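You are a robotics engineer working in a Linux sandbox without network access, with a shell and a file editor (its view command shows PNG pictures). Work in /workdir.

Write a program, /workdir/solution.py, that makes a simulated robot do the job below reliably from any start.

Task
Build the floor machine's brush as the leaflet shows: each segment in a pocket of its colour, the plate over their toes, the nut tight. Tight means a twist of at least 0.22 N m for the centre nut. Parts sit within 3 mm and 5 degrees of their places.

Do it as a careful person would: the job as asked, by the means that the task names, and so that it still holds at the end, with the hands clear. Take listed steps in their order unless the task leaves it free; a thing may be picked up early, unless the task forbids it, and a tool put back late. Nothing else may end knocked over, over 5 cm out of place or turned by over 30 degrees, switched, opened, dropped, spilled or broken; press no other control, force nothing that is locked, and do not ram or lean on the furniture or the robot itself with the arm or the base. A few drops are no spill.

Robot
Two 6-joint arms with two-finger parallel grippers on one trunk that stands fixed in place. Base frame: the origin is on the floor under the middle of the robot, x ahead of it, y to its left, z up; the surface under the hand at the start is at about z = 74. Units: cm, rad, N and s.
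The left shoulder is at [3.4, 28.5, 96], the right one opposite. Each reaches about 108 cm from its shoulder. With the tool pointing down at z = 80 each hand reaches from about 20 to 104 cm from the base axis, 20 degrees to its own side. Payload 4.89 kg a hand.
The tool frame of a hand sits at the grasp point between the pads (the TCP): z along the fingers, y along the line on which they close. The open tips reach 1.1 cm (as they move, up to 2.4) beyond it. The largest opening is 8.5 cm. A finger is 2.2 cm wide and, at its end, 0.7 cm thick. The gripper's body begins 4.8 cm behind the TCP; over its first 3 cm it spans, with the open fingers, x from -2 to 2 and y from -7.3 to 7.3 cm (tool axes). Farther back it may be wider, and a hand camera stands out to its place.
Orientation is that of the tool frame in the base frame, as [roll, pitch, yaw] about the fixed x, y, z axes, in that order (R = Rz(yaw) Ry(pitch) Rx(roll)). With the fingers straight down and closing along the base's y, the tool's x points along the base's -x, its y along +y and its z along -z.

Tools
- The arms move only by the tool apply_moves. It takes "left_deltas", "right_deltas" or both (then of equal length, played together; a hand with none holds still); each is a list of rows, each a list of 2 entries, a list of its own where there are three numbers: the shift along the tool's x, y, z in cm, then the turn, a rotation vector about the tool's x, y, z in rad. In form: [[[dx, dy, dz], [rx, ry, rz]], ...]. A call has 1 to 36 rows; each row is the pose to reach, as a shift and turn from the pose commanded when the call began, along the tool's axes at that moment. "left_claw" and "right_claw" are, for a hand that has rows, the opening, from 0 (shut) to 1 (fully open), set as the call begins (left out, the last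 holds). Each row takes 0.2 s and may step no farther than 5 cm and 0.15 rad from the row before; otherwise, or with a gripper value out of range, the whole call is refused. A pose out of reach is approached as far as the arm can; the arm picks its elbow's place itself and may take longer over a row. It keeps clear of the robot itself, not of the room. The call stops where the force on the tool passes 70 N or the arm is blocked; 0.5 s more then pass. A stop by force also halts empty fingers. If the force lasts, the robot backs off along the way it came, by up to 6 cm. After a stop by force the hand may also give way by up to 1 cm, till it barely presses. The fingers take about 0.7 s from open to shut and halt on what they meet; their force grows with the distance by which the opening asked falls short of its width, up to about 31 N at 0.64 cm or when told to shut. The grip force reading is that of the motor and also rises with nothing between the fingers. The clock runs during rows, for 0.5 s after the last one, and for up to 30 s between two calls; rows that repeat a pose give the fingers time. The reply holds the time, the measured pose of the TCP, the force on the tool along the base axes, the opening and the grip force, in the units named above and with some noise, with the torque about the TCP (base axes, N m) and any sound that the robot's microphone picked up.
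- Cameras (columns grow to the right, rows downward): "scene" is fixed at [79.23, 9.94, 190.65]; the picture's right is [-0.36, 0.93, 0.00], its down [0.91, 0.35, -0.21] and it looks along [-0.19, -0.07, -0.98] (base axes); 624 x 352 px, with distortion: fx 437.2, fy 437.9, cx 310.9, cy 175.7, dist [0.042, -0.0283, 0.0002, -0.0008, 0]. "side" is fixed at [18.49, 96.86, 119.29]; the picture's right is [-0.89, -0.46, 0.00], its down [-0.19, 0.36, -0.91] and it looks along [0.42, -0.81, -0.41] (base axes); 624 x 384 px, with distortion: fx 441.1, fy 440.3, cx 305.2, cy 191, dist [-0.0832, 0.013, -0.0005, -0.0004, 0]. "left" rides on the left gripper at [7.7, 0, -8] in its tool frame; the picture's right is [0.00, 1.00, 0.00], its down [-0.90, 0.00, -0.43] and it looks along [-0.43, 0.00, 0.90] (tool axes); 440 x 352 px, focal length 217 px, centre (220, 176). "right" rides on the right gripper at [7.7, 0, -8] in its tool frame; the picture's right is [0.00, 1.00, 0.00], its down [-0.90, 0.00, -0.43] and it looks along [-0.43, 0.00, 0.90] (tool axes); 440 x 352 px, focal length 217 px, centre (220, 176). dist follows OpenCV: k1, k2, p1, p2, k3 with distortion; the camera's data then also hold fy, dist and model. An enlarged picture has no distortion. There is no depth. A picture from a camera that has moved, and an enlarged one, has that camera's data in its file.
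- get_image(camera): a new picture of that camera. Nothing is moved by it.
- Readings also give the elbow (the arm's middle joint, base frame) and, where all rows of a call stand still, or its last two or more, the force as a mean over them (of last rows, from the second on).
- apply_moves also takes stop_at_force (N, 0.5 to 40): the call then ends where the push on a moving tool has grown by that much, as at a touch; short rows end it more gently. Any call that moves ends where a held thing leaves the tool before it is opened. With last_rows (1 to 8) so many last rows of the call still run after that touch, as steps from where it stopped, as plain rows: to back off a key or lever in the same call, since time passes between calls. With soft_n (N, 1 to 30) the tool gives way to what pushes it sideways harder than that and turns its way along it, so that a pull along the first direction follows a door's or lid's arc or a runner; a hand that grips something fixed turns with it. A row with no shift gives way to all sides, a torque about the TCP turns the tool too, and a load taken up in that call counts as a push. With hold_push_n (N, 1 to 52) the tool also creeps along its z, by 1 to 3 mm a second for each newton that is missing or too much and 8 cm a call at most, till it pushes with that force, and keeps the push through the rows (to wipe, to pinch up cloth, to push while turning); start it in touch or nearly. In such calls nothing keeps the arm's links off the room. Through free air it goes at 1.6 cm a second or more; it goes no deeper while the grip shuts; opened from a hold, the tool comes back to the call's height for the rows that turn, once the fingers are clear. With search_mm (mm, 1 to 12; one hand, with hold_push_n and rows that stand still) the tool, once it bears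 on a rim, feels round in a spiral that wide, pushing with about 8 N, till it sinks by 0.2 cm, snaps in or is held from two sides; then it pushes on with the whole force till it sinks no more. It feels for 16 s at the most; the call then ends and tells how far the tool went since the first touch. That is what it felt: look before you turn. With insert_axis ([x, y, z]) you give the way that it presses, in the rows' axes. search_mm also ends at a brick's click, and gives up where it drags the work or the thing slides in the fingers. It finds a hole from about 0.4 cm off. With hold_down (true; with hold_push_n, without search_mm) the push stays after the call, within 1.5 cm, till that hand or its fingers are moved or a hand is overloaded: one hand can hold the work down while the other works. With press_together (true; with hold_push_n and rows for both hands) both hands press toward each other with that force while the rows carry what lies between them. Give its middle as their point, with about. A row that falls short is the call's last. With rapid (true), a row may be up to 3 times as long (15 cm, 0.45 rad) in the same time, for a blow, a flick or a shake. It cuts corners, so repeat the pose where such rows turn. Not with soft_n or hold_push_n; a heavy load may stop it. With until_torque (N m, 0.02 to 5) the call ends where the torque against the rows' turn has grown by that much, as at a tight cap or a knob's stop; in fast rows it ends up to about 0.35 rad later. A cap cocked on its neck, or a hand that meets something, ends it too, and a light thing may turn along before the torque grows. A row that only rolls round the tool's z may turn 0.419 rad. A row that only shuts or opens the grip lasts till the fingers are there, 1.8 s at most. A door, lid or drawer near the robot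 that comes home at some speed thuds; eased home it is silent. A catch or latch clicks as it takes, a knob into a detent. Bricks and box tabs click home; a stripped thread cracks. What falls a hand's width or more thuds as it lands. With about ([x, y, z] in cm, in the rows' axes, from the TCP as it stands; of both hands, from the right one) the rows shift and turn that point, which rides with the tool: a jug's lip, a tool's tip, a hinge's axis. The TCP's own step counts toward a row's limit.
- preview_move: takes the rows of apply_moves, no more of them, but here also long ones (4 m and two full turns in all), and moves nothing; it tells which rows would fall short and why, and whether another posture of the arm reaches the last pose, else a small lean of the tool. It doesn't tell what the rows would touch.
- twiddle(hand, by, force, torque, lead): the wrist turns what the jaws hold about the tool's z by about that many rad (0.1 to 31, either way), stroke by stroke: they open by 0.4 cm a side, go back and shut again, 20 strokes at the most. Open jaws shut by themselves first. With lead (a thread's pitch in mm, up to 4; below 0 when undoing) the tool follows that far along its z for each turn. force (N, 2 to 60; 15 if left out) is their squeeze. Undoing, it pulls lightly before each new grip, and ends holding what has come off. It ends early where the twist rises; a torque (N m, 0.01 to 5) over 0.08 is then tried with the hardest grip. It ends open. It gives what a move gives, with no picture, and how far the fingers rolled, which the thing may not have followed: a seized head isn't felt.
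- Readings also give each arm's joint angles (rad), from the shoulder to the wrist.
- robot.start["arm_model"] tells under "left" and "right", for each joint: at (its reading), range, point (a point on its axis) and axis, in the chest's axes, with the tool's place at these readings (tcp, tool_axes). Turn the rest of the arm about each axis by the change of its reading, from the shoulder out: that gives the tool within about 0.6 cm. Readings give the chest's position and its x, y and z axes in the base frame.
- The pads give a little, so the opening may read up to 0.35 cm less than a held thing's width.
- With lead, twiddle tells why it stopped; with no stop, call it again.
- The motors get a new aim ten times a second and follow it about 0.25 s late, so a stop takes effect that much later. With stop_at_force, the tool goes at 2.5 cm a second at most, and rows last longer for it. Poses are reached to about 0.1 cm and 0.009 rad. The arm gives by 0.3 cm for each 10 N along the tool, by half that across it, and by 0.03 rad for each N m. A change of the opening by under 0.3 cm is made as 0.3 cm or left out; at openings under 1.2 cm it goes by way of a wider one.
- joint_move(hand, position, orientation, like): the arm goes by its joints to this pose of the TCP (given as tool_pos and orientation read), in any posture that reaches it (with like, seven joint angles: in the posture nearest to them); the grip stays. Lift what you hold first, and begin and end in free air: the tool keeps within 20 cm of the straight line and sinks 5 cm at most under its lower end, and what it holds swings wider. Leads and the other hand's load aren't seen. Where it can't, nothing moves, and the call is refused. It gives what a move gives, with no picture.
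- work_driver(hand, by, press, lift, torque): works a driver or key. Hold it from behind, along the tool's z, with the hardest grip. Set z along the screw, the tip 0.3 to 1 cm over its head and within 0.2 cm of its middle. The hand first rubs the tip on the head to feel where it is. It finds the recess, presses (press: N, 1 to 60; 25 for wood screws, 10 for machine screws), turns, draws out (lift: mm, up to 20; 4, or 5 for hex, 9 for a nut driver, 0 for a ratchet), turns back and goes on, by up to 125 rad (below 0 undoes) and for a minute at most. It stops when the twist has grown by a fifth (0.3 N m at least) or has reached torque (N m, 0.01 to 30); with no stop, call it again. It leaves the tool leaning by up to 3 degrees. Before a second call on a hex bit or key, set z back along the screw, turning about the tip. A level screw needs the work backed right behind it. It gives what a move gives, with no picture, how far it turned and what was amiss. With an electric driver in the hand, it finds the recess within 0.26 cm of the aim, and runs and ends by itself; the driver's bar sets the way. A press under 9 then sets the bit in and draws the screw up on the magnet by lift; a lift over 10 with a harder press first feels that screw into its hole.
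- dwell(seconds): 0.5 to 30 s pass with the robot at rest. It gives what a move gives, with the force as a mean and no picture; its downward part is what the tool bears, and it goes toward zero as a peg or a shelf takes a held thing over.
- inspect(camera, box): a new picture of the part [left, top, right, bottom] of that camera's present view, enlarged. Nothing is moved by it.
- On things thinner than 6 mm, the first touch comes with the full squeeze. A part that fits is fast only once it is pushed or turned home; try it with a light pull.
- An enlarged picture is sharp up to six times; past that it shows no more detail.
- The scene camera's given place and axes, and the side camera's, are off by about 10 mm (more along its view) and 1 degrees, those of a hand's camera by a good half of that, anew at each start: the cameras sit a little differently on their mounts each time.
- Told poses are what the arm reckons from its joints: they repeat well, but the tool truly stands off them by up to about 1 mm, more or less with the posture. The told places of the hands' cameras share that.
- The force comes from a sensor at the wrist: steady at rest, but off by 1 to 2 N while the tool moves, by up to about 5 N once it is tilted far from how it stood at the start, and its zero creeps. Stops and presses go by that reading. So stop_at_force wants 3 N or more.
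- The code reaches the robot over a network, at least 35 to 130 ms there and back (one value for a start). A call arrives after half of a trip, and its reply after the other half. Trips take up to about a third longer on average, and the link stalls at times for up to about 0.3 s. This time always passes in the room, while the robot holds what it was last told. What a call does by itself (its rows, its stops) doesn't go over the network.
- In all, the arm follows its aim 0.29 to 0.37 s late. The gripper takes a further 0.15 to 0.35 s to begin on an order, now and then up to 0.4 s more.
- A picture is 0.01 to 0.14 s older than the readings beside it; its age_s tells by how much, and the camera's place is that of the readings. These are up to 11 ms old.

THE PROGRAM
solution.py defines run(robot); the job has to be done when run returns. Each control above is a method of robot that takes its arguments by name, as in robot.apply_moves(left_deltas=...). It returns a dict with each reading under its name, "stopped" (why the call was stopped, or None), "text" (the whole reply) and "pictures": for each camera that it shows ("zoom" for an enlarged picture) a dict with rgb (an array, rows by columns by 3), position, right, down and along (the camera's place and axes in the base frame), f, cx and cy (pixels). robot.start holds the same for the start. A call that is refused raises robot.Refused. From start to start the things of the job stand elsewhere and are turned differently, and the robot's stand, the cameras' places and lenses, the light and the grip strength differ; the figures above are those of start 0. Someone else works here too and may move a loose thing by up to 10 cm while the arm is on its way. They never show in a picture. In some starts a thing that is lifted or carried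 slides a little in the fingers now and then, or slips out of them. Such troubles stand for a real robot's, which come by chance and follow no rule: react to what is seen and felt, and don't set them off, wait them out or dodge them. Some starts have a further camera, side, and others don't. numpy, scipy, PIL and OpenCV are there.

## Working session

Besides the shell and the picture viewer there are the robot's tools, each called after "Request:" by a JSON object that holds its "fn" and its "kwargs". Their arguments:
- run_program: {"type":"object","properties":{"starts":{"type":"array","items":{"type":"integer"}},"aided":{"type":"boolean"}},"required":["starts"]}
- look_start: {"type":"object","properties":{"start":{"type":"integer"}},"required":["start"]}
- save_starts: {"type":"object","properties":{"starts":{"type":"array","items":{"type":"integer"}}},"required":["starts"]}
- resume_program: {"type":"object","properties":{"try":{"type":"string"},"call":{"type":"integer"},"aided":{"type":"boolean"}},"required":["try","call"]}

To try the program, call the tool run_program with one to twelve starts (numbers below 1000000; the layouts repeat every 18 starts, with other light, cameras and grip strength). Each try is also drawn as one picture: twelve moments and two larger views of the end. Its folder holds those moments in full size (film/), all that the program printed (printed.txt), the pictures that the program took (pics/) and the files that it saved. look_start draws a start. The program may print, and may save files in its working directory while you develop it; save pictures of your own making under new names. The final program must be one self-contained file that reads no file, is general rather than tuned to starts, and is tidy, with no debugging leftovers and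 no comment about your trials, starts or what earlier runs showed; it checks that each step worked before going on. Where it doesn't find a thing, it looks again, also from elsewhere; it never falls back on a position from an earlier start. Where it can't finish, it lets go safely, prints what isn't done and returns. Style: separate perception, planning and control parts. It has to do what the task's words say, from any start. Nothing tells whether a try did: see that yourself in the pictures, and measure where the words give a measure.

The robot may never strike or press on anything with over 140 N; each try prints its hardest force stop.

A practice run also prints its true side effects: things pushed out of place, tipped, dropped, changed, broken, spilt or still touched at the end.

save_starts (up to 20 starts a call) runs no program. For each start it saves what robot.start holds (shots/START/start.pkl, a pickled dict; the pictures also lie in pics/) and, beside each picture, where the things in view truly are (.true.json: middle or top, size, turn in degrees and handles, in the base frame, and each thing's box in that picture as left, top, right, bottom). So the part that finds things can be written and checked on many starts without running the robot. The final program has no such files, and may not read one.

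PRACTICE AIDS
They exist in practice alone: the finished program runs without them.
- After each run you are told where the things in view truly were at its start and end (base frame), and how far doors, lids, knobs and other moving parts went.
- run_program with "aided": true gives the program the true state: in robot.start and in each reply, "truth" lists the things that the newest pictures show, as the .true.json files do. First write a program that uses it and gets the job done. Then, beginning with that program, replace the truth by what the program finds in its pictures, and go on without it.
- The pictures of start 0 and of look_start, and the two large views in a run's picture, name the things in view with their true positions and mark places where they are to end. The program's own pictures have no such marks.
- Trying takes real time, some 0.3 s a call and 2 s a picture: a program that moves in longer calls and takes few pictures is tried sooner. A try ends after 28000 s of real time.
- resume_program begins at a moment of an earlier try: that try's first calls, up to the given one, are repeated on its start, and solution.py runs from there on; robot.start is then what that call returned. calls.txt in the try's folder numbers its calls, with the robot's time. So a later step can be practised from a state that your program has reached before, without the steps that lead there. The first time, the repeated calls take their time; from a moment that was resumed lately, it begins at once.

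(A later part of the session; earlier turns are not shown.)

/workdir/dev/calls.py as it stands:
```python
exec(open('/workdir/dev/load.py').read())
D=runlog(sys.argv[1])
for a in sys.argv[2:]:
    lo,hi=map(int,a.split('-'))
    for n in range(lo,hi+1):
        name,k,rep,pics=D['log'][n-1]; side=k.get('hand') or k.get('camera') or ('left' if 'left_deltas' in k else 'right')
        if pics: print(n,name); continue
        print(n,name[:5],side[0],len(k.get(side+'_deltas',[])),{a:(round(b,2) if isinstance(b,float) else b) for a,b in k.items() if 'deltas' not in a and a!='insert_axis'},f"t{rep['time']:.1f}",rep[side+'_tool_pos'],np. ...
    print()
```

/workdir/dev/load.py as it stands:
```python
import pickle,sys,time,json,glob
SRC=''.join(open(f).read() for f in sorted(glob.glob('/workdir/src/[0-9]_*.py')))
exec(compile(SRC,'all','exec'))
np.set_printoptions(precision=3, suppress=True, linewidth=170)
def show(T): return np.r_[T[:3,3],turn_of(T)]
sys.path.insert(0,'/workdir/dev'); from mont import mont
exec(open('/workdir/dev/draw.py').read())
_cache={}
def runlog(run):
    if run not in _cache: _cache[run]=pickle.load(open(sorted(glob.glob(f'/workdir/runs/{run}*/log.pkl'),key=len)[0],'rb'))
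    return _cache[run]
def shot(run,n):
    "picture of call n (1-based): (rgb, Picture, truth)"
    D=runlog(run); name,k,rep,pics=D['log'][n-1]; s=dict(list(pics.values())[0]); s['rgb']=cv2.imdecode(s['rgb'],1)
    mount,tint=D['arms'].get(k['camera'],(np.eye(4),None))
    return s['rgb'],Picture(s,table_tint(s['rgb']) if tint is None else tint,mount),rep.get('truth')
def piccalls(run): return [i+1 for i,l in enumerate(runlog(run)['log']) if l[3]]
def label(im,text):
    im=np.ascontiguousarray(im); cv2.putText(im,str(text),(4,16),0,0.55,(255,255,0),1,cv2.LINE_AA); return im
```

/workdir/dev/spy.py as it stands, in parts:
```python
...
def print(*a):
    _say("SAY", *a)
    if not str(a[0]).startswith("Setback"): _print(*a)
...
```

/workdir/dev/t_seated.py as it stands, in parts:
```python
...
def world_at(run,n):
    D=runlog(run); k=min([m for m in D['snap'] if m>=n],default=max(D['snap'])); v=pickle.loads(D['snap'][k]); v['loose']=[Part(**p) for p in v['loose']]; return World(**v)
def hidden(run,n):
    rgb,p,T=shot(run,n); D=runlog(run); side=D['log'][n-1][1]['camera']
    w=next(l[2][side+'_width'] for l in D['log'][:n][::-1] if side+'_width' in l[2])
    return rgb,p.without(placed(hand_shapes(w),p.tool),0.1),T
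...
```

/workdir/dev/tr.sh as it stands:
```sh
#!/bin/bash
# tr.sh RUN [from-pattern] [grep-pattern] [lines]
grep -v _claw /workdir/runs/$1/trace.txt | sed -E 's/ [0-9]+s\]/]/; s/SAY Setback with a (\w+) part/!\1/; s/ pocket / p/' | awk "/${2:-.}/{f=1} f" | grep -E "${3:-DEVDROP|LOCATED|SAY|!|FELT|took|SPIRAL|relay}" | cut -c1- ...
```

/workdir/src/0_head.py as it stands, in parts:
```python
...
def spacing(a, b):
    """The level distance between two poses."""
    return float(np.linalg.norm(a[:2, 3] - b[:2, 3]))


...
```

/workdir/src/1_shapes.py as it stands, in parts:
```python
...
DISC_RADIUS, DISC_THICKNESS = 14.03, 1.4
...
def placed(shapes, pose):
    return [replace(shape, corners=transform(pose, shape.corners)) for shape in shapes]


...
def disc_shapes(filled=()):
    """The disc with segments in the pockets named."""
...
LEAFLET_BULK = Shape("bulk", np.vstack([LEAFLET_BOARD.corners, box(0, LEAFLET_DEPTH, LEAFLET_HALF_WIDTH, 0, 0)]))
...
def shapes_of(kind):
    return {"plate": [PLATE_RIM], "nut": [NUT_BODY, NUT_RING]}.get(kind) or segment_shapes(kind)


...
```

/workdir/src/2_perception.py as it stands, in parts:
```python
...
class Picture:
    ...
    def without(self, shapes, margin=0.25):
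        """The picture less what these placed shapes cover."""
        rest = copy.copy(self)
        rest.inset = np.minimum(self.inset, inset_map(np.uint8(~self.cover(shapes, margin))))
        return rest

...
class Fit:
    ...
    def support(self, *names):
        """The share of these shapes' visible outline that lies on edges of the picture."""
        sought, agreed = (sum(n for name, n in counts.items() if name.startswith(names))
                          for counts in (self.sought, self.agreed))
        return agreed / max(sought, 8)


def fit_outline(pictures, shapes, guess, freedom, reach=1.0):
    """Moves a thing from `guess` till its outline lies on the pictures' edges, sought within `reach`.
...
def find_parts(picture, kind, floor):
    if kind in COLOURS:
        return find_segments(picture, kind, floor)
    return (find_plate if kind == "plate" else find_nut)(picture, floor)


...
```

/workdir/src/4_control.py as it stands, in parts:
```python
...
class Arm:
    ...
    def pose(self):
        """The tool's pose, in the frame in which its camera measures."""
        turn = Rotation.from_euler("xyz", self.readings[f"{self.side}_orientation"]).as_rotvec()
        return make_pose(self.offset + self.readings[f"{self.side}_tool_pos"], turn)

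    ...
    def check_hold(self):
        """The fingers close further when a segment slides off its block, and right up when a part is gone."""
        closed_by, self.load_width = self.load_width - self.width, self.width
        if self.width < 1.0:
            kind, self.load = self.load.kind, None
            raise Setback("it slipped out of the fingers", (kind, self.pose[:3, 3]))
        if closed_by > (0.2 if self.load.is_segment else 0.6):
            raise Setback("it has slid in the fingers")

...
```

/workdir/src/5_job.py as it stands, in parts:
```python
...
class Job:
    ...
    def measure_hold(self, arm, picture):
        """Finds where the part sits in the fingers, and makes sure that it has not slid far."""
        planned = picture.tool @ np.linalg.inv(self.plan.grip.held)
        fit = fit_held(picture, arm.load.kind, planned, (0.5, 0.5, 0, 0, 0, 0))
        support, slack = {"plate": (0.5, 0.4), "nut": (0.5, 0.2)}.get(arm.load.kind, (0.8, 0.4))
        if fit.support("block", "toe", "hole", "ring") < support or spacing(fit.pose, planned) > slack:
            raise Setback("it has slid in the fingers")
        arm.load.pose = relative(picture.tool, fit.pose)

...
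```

```bash
cd /workdir && for s in 21 23 25 27 30 32 34; do echo "== $s"; W=100 dev/tr.sh 016_start$s . 'DEVDROP|LOCATED|!|FELT [rb]|took F|SPIRAL' | sed -E "s/LOCATED //; s/[()']//g; s/it slipped out of the fingers/slip/; s/it has slid in the fingers/slid/" | tr '\n' ';' ; echo; done
```

```text
== 21
[83] SPIRAL;[111] DEVDROP blue 5 11;[115] !blue: slip;[125] blue, 70.93,-28.53,75.46,y29,t92, 1.19, [71.1, -28.5, 75.4], 29.0, 93;[150] blue, 71.00,-33.69,76.61,y75,t5, 1.1, [71.1, -33.6, 76.5], 74.0, 0;[163] DEVDROP blue 2 23;[166] !blue: slip;[176] blue, 72.18,-3.37,77.50,y45,t72, 1.11, [72.4, -3.5, 77.6], 45.0, 73;[183] None;[207] blue, 70.39,14.97,75.49,y-1,t92, 1.16, [70.6, 15.0, 75.4], -1.0, 93;[233] blue, 70.36,14.98,76.61,y-0,t1, 1.15, [70.4, 14.9, 76.5], 0.0, 0;[253] !blue: it is not where it was;[263] blue, 55.92,19.24,76.63,y51,t3, 1.12, [56.1, 19.1, 76.5], 51.0, 0;[294] SPIRAL;[331] SPIRAL;
== 23
[43] !red: slid;[44] !red: slid;[67] !red: it is not where it was;[77] red, 81.80,57.85,76.80,y173,t5, 1.08, [81.7, 58.0, 76.5], 173.0, 0;[106] !red: slid;[106] DEVDROP red 1 12;[109] !red: slip;[118] red, 74.85,-1.50,77.83,y-92,t94, 0.84, [74.9, -1.8, 77.3], -92.0, 85;[141] red, 84.03,-32.63,75.35,y-149,t90, 1.21, [83.9, -32.8, 75.4], -149.0, 93;[165] red, 83.60,-32.59,76.68,y-148,t9, 1.06, [83.6, -33.0, 76.5], -148.0, 0;[189] red, 83.35,-32.48,76.68,y-145,t8, 1.08, [83.3, -32.9, 76.5], -145.0, 0;[213] red, 83.30,-32.52,76.65,y-142,t8, 1.08, [83.3, -32.9, 76.5], -142.0, 0;[270] DEVDROP blue 8 18;[274] !blue: slip;[283] blue, 70.23,-11.52,76.95,y147,t7, 0.99, [70.0, -11.9, 76.5], 147.0, 0;[307] blue, 68.47,-15.47,76.86,y147,t4, 1.07, [68.4, -15.5, 76.5], 147.0, 0;[388] SPIRAL;
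== 25
[61] DEVDROP red 2 14;[64] !red: slip;[74] red, 75.35,-0.45,78.19,y90,t3, 1.06, [75.5, -0.5, 77.9], 90.0, 0;[80] FELT red -0.03;[105] !red: slip;[115] red, 74.59,-31.27,75.37,y-121,t90, 1.2, [74.6, -31.2, 75.4], -121.0, 93;[140] red, 71.31,-32.31,76.70,y-122,t3, 1.06, [71.4, -32.4, 76.5], -121.0, 0;[165] DEVDROP blue 11 14;[169] !blue: slip;[178] blue, 69.19,5.27,76.20,y178,t114, 1.2, [69.3, 5.4, 76.3], 178.0, 117;[204] blue, 68.40,18.55,75.43,y-137,t91, 1.21, [68.5, 18.5, 75.4], -137.0, 93;[229] blue, 67.95,17.33,76.68,y89,t2, 1.1, [68.0, 17.4, 76.5], 88.0, 0;[296] DEVDROP blue 7 12;[300] !blue: slip;[309] blue, 81.83,-27.81,76.62,y-64,t1, 1.1, [82.0, -27.8, 76.5], -64.0, 0;[336] !plate: slip;[347] plate, 92.90,21.35,74.76,y174,t1, 1.25, [93.0, 21.4, 74.8], -127.0, 0;[376] SPIRAL;
== 27
[39] took False 0.0;[41] !red: the fingers missed it;[51] red, 73.41,45.48,76.70,y23,t1, 1.08, [73.4, 45.5, 76.5], 23.0, 0;[79] SPIRAL;[111] DEVDROP red 5 22;[115] !red: slip;[124] red, 42.68,-7.01,78.14,y-179,t4, 1.03, [42.6, -7.0, 77.9], -180.0, 0;[130] FELT red -0.05;[141] DEVDROP blue 14 21;[145] !blue: slip;[154] blue, 58.79,13.05,76.30,y-176,t70, 1.2, [58.7, 13.1, 76.2], -176.0, 74;[178] blue, 62.71,33.20,76.59,y-177,t1, 1.12, [62.6, 33.2, 76.5], -177.0, 0;[208] DEVDROP blue 2 15;[211] !blue: slip;[221] blue, 45.27,-13.19,78.35,y-135,t3, 0.9, [45.2, -13.1, 77.9], -135.0, 0;[226] FELT blue -0.05;[241] SPIRAL;[276] SPIRAL;
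== 30
[52] !red: it is not where it was;[62] red, 58.85,21.48,76.74,y12,t5, 1.1, [58.9, 21.3, 76.5], 12.0, 0;[74] DEVDROP red 3 22;[78] !red: slip;[87] red, 68.54,-1.13,78.19,y-28,t2, 1.01, [68.5, -1.1, 77.9], -28.0, 0;[92] FELT red -0.07;[99] None;[111] !red: slid;[161] DEVDROP blue 3 14;[165] !blue: slip;[175] blue, 58.58,10.89,78.70,y106,t8, 0.86, [58.5, 11.0, 77.9], 107.0, 0;[182] FELT blue -0.06;[192] !blue: slid;[192] DEVDROP blue 3 19;[196] !blue: slip;[205] blue, 61.36,5.42,81.11,y61,t45, 1.07, [61.4, 5.4, 81.1], 62.0, 45;[228] blue, 61.64,26.49,76.70,y61,t3, 1.12, [61.7, 26.4, 76.5], 61.0, 0;[239] !blue: slid;[241] !blue: slip;[251] blue, 49.80,33.73,76.68,y-82,t2, 1.1, [49.9, 33.7, 76.5], -81.0, 0;[261] !blue: slid;[309] !blue: slip;[319] blue, 59.62,-34.78,76.70,y-116,t3, 1.13, [59.7, -35.0, 76.5], -115.0, 0;[350] SPIRAL;[359] SPIRAL;
== 32
[43] !red: slip;[53] red, 67.31,42.64,76.76,y78,t5, 1.06, [67.5, 42.6, 76.5], 78.0, 0;[125] !red: slid;[139] DEVDROP red 12 20;[143] !red: slip;[152] red, 59.91,-14.30,76.71,y-163,t5, 1.07, [59.9, -14.4, 76.5], -163.0, 0;[166] SPIRAL;[180] !blue: slid;[194] !blue: slip;[204] blue, 73.14,-40.41,76.58,y122,t3, 1.11, [73.2, -40.3, 76.5], 122.0, 0;[248] !blue: slid;[314] None;[321] None;[334] None;[341] None;[351] nut, 82.36,-39.81,74.71,y-1,t2, 1.45, [82.3, -39.8, 74.8], -110.0, 0;
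== 34
[71] !red: it is not where it was;[81] red, 66.12,-43.17,76.76,y-177,t6, 1.06, [66.0, -43.3, 76.5], -177.0, 0;[93] DEVDROP red 13 22;[97] !red: slip;[107] red, 54.01,-15.45,78.21,y-157,t7, 1.02, [53.9, -15.6, 77.9], -157.0, 0;[113] FELT red -0.05;[214] SPIRAL;
```

```bash
cd /workdir && dev/tr.sh 016_start19 '^.53[0-9]' 'held|!|PICK|home|SURVEY|SCAN|disc F' 50; python dev/calls.py 016_start19 682-687 | cut -c1-150; dev/tr.sh 016_start32 '^.29[0-9]' 'held|!|PICK|home|SURVEY|SCAN|disc F|seen' 20; grep " world " runs/016_start32/trace.txt | cut -c1-500
```

```text
[531] home True [-0.04  0.06 -0.05]
[535] PICK blue (74.14,21.33,76.51,y-178,t0) left p1  w 3.0 lean 0 0 up 1.5
[544] held [ 5 -4] 0.78 (63.47,-2.06,85.56,46.0) ([63.5, -2.1, 87.9], 46.0, 0)
[544] !blue: it has slid in the fingers
[551] PICK blue (74.60,20.99,76.48,y179,t0) left p1  w 3.0 lean 0 0 up 1.5
[560] held [15 -4] 0.79 (63.41,-1.91,85.60,45.8) ([63.4, -2.0, 87.8], 46.0, 0)
[560] !blue: it has slid in the fingers
[567] PICK blue (74.60,21.00,76.48,y180,t0) left p1  w 3.0 lean 0 0 up 1.5
[576] held [12 -4] 0.79 (63.45,-1.92,85.69,45.7) ([63.5, -1.9, 88.0], 46.0, 0)
[576] !blue: it has slid in the fingers
[583] PICK blue (74.60,21.00,76.48,y180,t0) left p1  w 3.0 lean 0 0 up 1.5
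[591] !blue: it has slid in the fingers
[598] PICK blue (74.60,21.00,76.48,y180,t0) left p1  w 3.0 lean 0 0 up 1.5
[606] !blue: it has slid in the fingers
[613] PICK blue (74.60,21.00,76.48,y-180,t0) left p1  w 3.0 lean 0 0 up 1.5
[622] held [ 1 -1] 1.0 (63.43,-2.08,85.64,46.1) ([63.5, -2.1, 88.2], 46.0, 0)
[625] home True [ 0.01 -0.04  0.  ]
[629] PICK plate (88.26,18.97,74.76,y0,t0) left pNone  w 3.2 lean 0 0 up 2.0
[636] held [1 0] 1.0 (88.06,19.01,81.98,-0.3) ([88.1, 19.0, 82.8], 19.0, 0)
[641] home True [-0.03 -0.02 -0.03]
[644] PICK nut (67.00,-31.17,74.76,y0,t0) right pNone  w 3.7 lean 0 0 up 2.5
[652] held [12  3] 1.0 (67.05,-31.29,81.93,-0.2) ([67.1, -31.3, 82.7], 89.0, 0)
[661] home False [ 0.31 -0.06  0.35]
[663] held [29 12] 1.0 (62.20,-4.07,82.02,-22.9) ([62.0, -4.0, 82.6], 67.0, 0)
[663] !nut: it has slid in the fingers
[670] PICK nut (68.00,-33.00,74.76,y0,t0) right pNone  w 3.7 lean 0 0 up 2.4
[677] held [-8 -5] 1.0 (67.95,-33.04,81.96,-0.2) ([68.0, -33.0, 82.8], 90.0, 0)
[684] home False [ 0.03 -0.03  0.91]
[686] held [57 22] 0.61 (62.45,-4.16,82.06,-22.8) ([61.9, -4.1, 82.0], 67.0, 0)
[686] !nut: it has slid in the fingers
[687]    apply_moves {} [63.58, -11.92, 84.74] w 0.0 stopped in row 13 (right hand): the held thing left the tool; the comman
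[687] !nut: it slipped out of the fingers
[687] SCAN nut [ 63. -12.] True
[690] SCAN nut [ 54. -26.] False
[692] SCAN nut [ 57. -49.] False
[694] disc False (61.59,-4.12,75.36,0.6) ([61.7, -4.2, 76.5], 0.0, 0)
[694] SCAN nut [ 80. -49.] False
[696] disc False (61.59,-4.12,75.36,0.6) ([61.7, -4.2, 76.5], 0.0, 0)
[696] SCAN nut [ 80. -29.] False
[698] disc False (61.59,-4.12,75.36,0.6) ([61.7, -4.2, 76.5], 0.0, 0)
[698] SCAN nut [54. 18.] False
[701] SURVEY nut [51.  -8.8 76. ]
[708] SURVEY nut [ 66.  -18.5  76. ]
[715] SCAN nut [57. 41.] False
[717] SCAN nut [80. 41.] False
[719] disc False (62.38,-3.99,75.36,0.2) ([61.7, -4.2, 76.5], 0.0, 0)
[719] SCAN nut [80. 21.] False
[721] SURVEY nut [65.  -2.2 76. ]
[728] SCAN nut [62. -4.] False
[730] SCAN nut [42. -4.] False
682 apply r 3 {} t1628.6 [61.88, -4.17, 84.68] [-3.14, 0.0, -0.01] w 3.51 F [-1.1, -0.7, 0.7] M [0.08, -0.14, 0.0] 27.0 
683 apply r 7 {'stop_at_force': 7} t1630.8 [61.88, -4.09, 82.26] [3.14, -0.0, -0.0] w 3.51 F [-1.4, -0.2, 0.8] M [0.02, -0.2, 0.0] 26.6 
684 apply r 13 {'stop_at_force': 7} t1632.2 [61.87, -4.12, 82.05] [3.14, -0.0, -0.0] w 3.51 F [-0.8, -0.6, 0.6] M [0.06, -0.12, 0.0] 26.7 stopped in r
685 apply r 4 {} t1633.8 [61.92, -4.07, 84.74] [3.14, -0.0, -0.0] w 3.51 F [-1.2, -0.4, 0.2] M [0.05, -0.17, -0.03] 26.3 
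686 inspect
687 apply r 20 {} t1641.3 [63.58, -11.92, 84.74] [3.14, -0.0, -1.6] w 0.0 F [-1.2, -0.6, 0.8] M [0.07, -0.16, 0.0] 21.3 stopped in row 13 (right hand)

[290] PICK plate (83.63,26.01,74.78,y0,t0) left pNone  w 3.2 lean 0 0 up 1.6
[292] seen [('plate', '(83.46,26.06,73.98,0.0)', 2.0, ([83.5, 26.0, 74.8], -90.0, 0))]
[297] held [7 3] 1.0 (83.53,26.10,81.96,-0.0) ([83.5, 26.1, 82.8], -90.0, 0)
[302] home True [-0.01  0.01  0.05]
[304] SCAN nut [53. 26.] False
[307] SURVEY nut [51.   1.5 76. ]
[314] SURVEY nut [59.   6.5 76. ]
[321] SCAN nut [56. 49.] False
[323] SCAN nut [80. 49.] False
[325] disc False (62.20,4.25,75.38,-3.8) ([61.4, 4.0, 76.5], 84.0, 0)
[325] SCAN nut [80. 29.] False
[327] disc False (62.20,4.25,75.38,-3.8) ([61.4, 4.0, 76.5], 84.0, 0)
[327] SURVEY nut [65.8  5.8 76. ]
[334] SURVEY nut [74.2  4.2 76. ]
[341] SCAN nut [ 54. -18.] False
[344] seen [('nut', '(82.33,-39.74,73.98,0.0)', 1.31, ([82.3, -39.8, 74.8], -110.0, 0))]
[344] SURVEY nut [ 82.3 -39.7  74.8]
[351] PICK nut (82.36,-39.81,74.78,y-1,t0) right pNone  w 3.7 lean 0 0 up 2.1
[354] seen [('nut', '(82.39,-39.80,73.98,0.0)', 1.96, ([82.3, -39.8, 74.8], -110.0, 0))]
[359] held [ 0 -1] 1.0 (82.43,-39.81,81.96,-1.1) ([82.4, -39.7, 82.8], -110.0, 0)
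[34 54s] world (88.76,1.86,73.98,-0.3) [('blue', '(75.00,-39.63,73.98,104.3)'), ('blue', '(88.24,39.28,73.98,-133.0)'), ('blue', '(58.39,31.36,73.98,-0.7)'), ('blue', '(79.42,-23.73,73.98,38.9)'), ('red', '(65.07,-20.33,73.98,-93.1)'), ('red', '(68.30,47.60,73.98,76.4)'), ('red', '(69.23,22.90,73.98,-6.0)'), ('red', '(46.74,-32.21,73.98,60.3)'), ('plate', '(83.63,26.01,73.98,0.0)'), ('nut', '(70.99,51.67,73.98,0.0)'), ('nut', '(67.72,-21.56,73.98,0.0)')]
```

```bash
cd /workdir && cat > dev/t_list.py <<'EOF'
__name__='x'; exec(open('/workdir/dev/t_seated.py').read())
kinds=sys.argv[1].split(','); good=[]; bad=[]; miss=[]
for f in sorted(sum((glob.glob(f'/workdir/runs/{r}_*/trace.txt') for r in sys.argv[2:]),[])):
    run=f.split('/')[-2]; D=runlog(run); w=world_at(run,30); pcs=piccalls(run)[:4]
    T={(t['name'],tuple(np.round(t['centre']))):t for n in piccalls(run)[:16] for t in D['log'][n-1][2].get('truth') or []}.values()
    for kind in kinds:
        seen=False
        for n in pcs:
            rgb,p,_=hidden(run,n); p=p.without(placed([LEAFLET_BULK],w.leaflet)).without(placed(disc_shapes()[1:],w.disc))
            for q in find_parts(p,kind,w.table):
                if spacing(q.pose,w.disc)<DISC_RADIUS: continue
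                e=min([np.hypot(*(q.pose[:2,3]-t['centre'][:2])) for t in T if kind in t['name']],default=99)
                fit=fit_outline([p],shapes_of(kind),q.pose,(1,1,0,0,0,0),0.5)
                (good if e<2 else bad).append((round(float(q.rating),2),round(fit.support('ring'),2),run,n)); seen|=e<2
        if not seen: miss.append((run,kind))
    _cache.clear()
print('good',len(good),sorted(good)[:12]); print('bad',sorted(bad)[::-1]); print('missed',miss)
EOF
python dev/t_list.py nut 014 015 016
```

```text
good 49 [(0.46, 0.0, '014_start17', 2), (0.46, 0.0, '015_start26', 2), (0.54, 0.0, '016_start23', 4), (0.6, 0.0, '014_start13', 6), (0.6, 0.0, '016_start23', 8), (0.61, 0.0, '015_start26', 6), (0.67, 0.0, '014_start7', 4), (0.67, 0.58, '016_start25', 4), (0.68, 0.0, '014_start13', 4), (0.68, 0.0, '015_start22', 8), (0.69, 0.12, '016_start30', 2), (0.71, 0.0, '015_start22', 4)]
bad [(0.74, 0.0, '016_start27', 6), (0.68, 0.08, '014_start7', 6), (0.66, 0.0, '016_start32', 6), (0.64, 0.0, '014_start2', 2), (0.62, 0.0, '016_start25', 2), (0.61, 0.0, '016_start23', 6), (0.6, 0.0, '015_start29', 6), (0.6, 0.0, '014_start16', 2), (0.58, 0.0, '015_start24', 6), (0.55, 0.08, '015_start22', 2), (0.52, 0.33, '014_start7', 2), (0.51, 0.17, '016_start32', 2), (0.46, 0.42, '016_start25', 6), (0.45, 0.42, '016_start34', 6), (0.43, 0.25, '015_start22', 6), (0.41, 0.0, '014_start14', 2), (0.4, 0.0, '015_start24', 2)]
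missed [('016_start32', 'nut')]
```

```bash
cd /workdir && wc -l src/*.py && cat src/0_head.py src/1_shapes.py
```

```text
   70 src/0_head.py
  143 src/1_shapes.py
  551 src/2_perception.py
  520 src/3_planning.py
  121 src/4_control.py
  480 src/5_job.py
 1885 total
"""Builds the floor machine's brush in the leaflet's order: red segments, blue segments, plate, nut.

Lengths are in cm, angles in rad, forces in N; poses are 4 x 4 matrices in the base frame.
The file has five parts: the things' shapes, perception, planning, control and the job itself.
"""

import copy
import functools
import itertools
import math
from dataclasses import dataclass, field, replace

import cv2
import numpy as np
from scipy.optimize import least_squares
from scipy.spatial.transform import Rotation

UP = np.array([0.0, 0.0, 1.0])


def make_pose(position=(0, 0, 0), turn=(0, 0, 0)):
    """The pose with this position and this rotation vector."""
    pose = np.eye(4)
    pose[:3, :3] = Rotation.from_rotvec(turn).as_matrix()
    pose[:3, 3] = position
    return pose


def level_pose(x, y, z, yaw=0.0):
    return make_pose((x, y, z), (0, 0, yaw))


def shifted(pose, shift):
    """The pose moved along the base's axes."""
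    return make_pose(shift) @ pose


def transform(pose, points):
    return np.asarray(points, float) @ pose[:3, :3].T + pose[:3, 3]


def relative(frame, pose):
    return np.linalg.solve(frame, pose)


def turn_of(pose):
    return Rotation.from_matrix(pose[:3, :3]).as_rotvec()


def yaw_of(pose):
    return math.atan2(pose[1, 0], pose[0, 0])


def wrap(angle, period=2 * math.pi):
    return (angle + period / 2) % period - period / 2


def spacing(a, b):
    """The level distance between two poses."""
    return float(np.linalg.norm(a[:2, 3] - b[:2, 3]))


def angle_between(a, b):
    return float(np.linalg.norm(turn_of(relative(a, b))))


def unit(vector):
    return vector / np.linalg.norm(vector)


# ======================================================================================
# The things' shapes
# ======================================================================================
# Disc: origin in the middle of its upper face, x through a red pocket.
# Segment: origin under its middle, x from toe to heel. Plate and nut: origin under the hole.
# Leaflet: origin in the middle of its lower edge, x toward its stand.

NOMINAL_TABLE = 74.0
COLOURS = ("red", "blue")
KINDS = (*COLOURS, "plate", "nut")
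POCKETS = range(8)
DISC_RADIUS, DISC_THICKNESS = 14.03, 1.4
MARK_RADIUS, SEAT_RADIUS, POCKET_HALF_WIDTH = 9.5, 8.5, 1.9
WALL_HEIGHT, TOE_HEIGHT, STUD_HEIGHT, STUD_RADIUS = 0.8, 0.8, 3.7, 0.4
SEGMENT_HEIGHT, BLOCK_MIDDLE = 5.1, 0.6
PLATE_RADIUS, PLATE_HEIGHT, BOSS_RADIUS, HOLE_RADIUS = 5.0, 1.6, 1.6, 0.43
NUT_RADIUS, NUT_HEIGHT, BRASS_RADIUS = 1.8, 1.6, 0.6
THREAD_PITCH_MM = 1.25
FULL_OPENING = 8.53
LEAFLET_HALF_WIDTH, LEAFLET_HEIGHT, LEAFLET_SLANT, LEAFLET_DEPTH = 21.0, 26.5, 13.4, 19.3


@dataclass
class Shape:
    """A convex piece of a thing: its corners, what shows on either side of its outline, and
    how exactly that outline follows them."""

    name: str
    corners: np.ndarray
    inside: str = None
    outside: str = None
    sigma: float = 0.02


def box(x0, x1, half_width, z0, z1):
    return np.array(list(itertools.product((x0, x1), (-half_width, half_width), (z0, z1))), float)


def cylinder(radius, *heights, sides=72):
    angles = np.arange(sides) * 2 * math.pi / sides
    return np.array([(radius * math.cos(a), radius * math.sin(a), z) for z in heights for a in angles])


def placed(shapes, pose):
    return [replace(shape, corners=transform(pose, shape.corners)) for shape in shapes]


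def segment_shapes(colour):
    return [
        Shape("block", box(-3.3, 4.48, 1.48, 0.03, 1.55), colour),
        Shape("toe", box(-4.48, -3.3, 0.98, 0.03, 0.75), colour),
        Shape("bristles", box(-2.9, 4.1, 1.1, 1.55, 4.9), colour, sigma=0.15),
    ]


def pocket_colour(pocket):
    return COLOURS[pocket % 2]


def seat(pocket):
    """A seated segment's pose on the disc."""
    return level_pose(0, 0, 0, pocket * math.pi / 4) @ make_pose((SEAT_RADIUS, 0, 0))


def mark_shape(pocket):
    corners = box(MARK_RADIUS - 2.5, MARK_RADIUS + 2.5, 0.6, 0, 0)[::2]
    turned = transform(level_pose(0, 0, 0, pocket * math.pi / 4), corners)
    return Shape(f"mark {pocket}", turned, pocket_colour(pocket), "grey")


def disc_shapes(filled=()):
    """The disc with segments in the pockets named."""
    shapes = [Shape("rim", cylinder(DISC_RADIUS, -DISC_THICKNESS, 0.0), "grey", "table", 0.08)]
    for pocket in POCKETS:
        if pocket in filled:
            shapes += [replace(shape, name=f"{shape.name} {pocket}", sigma=max(shape.sigma, 0.1))
                       for shape in placed(segment_shapes(pocket_colour(pocket)), seat(pocket))]
        else:
            shapes.append(mark_shape(pocket))
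    return shapes


PLATE_RIM = Shape("rim", cylinder(PLATE_RADIUS, 0.0, 0.3), "grey", "table", 0.1)
PLATE_HOLE = Shape("hole", cylinder(HOLE_RADIUS, PLATE_HEIGHT, sides=24), "bore")
NUT_BODY = Shape("body", cylinder(NUT_RADIUS, 0.0, NUT_HEIGHT, sides=32), "grey", "table", 0.12)
NUT_RING = Shape("ring", cylinder(BRASS_RADIUS, NUT_HEIGHT, sides=24), "brass")
LEAFLET_BOARD = Shape("board", np.array([(u * LEAFLET_SLANT, v * LEAFLET_HALF_WIDTH, u * LEAFLET_HEIGHT)
                                         for u in (0, 1) for v in (-1, 1)]), "grey", "table", 0.2)
LEAFLET_BULK = Shape("bulk", np.vstack([LEAFLET_BOARD.corners, box(0, LEAFLET_DEPTH, LEAFLET_HALF_WIDTH, 0, 0)]))


def tip_reach(opening):
    """How far the fingertips reach beyond the TCP at this opening."""
    return 2.43 - 1.36 * (opening / FULL_OPENING) ** 2.6


def hand_shapes(opening):
    """What the hand's camera sees of the gripper, in the tool's frame."""
    tip = tip_reach(opening)
    pad = box(-1.15, 1.15, 0.45, tip - 3.83, tip + 0.02) + (0, opening / 2 + 0.4, 0)
    back = box(-0.9, 0.9, 0.5, tip - 3.83, tip - 0.9) + (0, opening / 2 + 0.8, 0)
    linkage = np.vstack([box(-1.35, 1.35, 1.15, tip - 3.93, tip - 3.93) + (0, opening / 2 + 0.75, 0),
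                         box(-1.9, 1.9, 2.4, -5.5, -5.5) + (0, opening / 4 + 3, 0)])
    return [Shape("body", box(-2, 2, 4, -7, -5.5))] + [
        Shape("finger", corners * (1, side, 1)) for corners in (pad, back, linkage) for side in (-1, 1)]


def shapes_of(kind):
    return {"plate": [PLATE_RIM], "nut": [NUT_BODY, NUT_RING]}.get(kind) or segment_shapes(kind)


def middle_of(kind):
    """The middle of a part's bulk, in its own frame."""
    middles = {"plate": (0, 0, 0.15), "nut": (0, 0, NUT_HEIGHT / 2)}
    return np.array(middles.get(kind, (BLOCK_MIDDLE, 0, SEGMENT_HEIGHT / 2)))


@dataclass(eq=False)
class Part:
    """A loose part: its kind ("red", "blue", "plate" or "nut"), where it lies, and how well it was seen.

    It is `surveyed` if several pictures gave its pose, and `fallen` unless it stands upright on the table.
    """

    kind: str
    pose: np.ndarray
    rating: float = math.inf
    surveyed: bool = False
    fallen: bool = False

    @property
    def is_segment(self):
        return self.kind in COLOURS

    @property
    def middle(self):
        return transform(self.pose, middle_of(self.kind))

    @property
    def shapes(self):
        return placed(shapes_of(self.kind), self.pose)
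```

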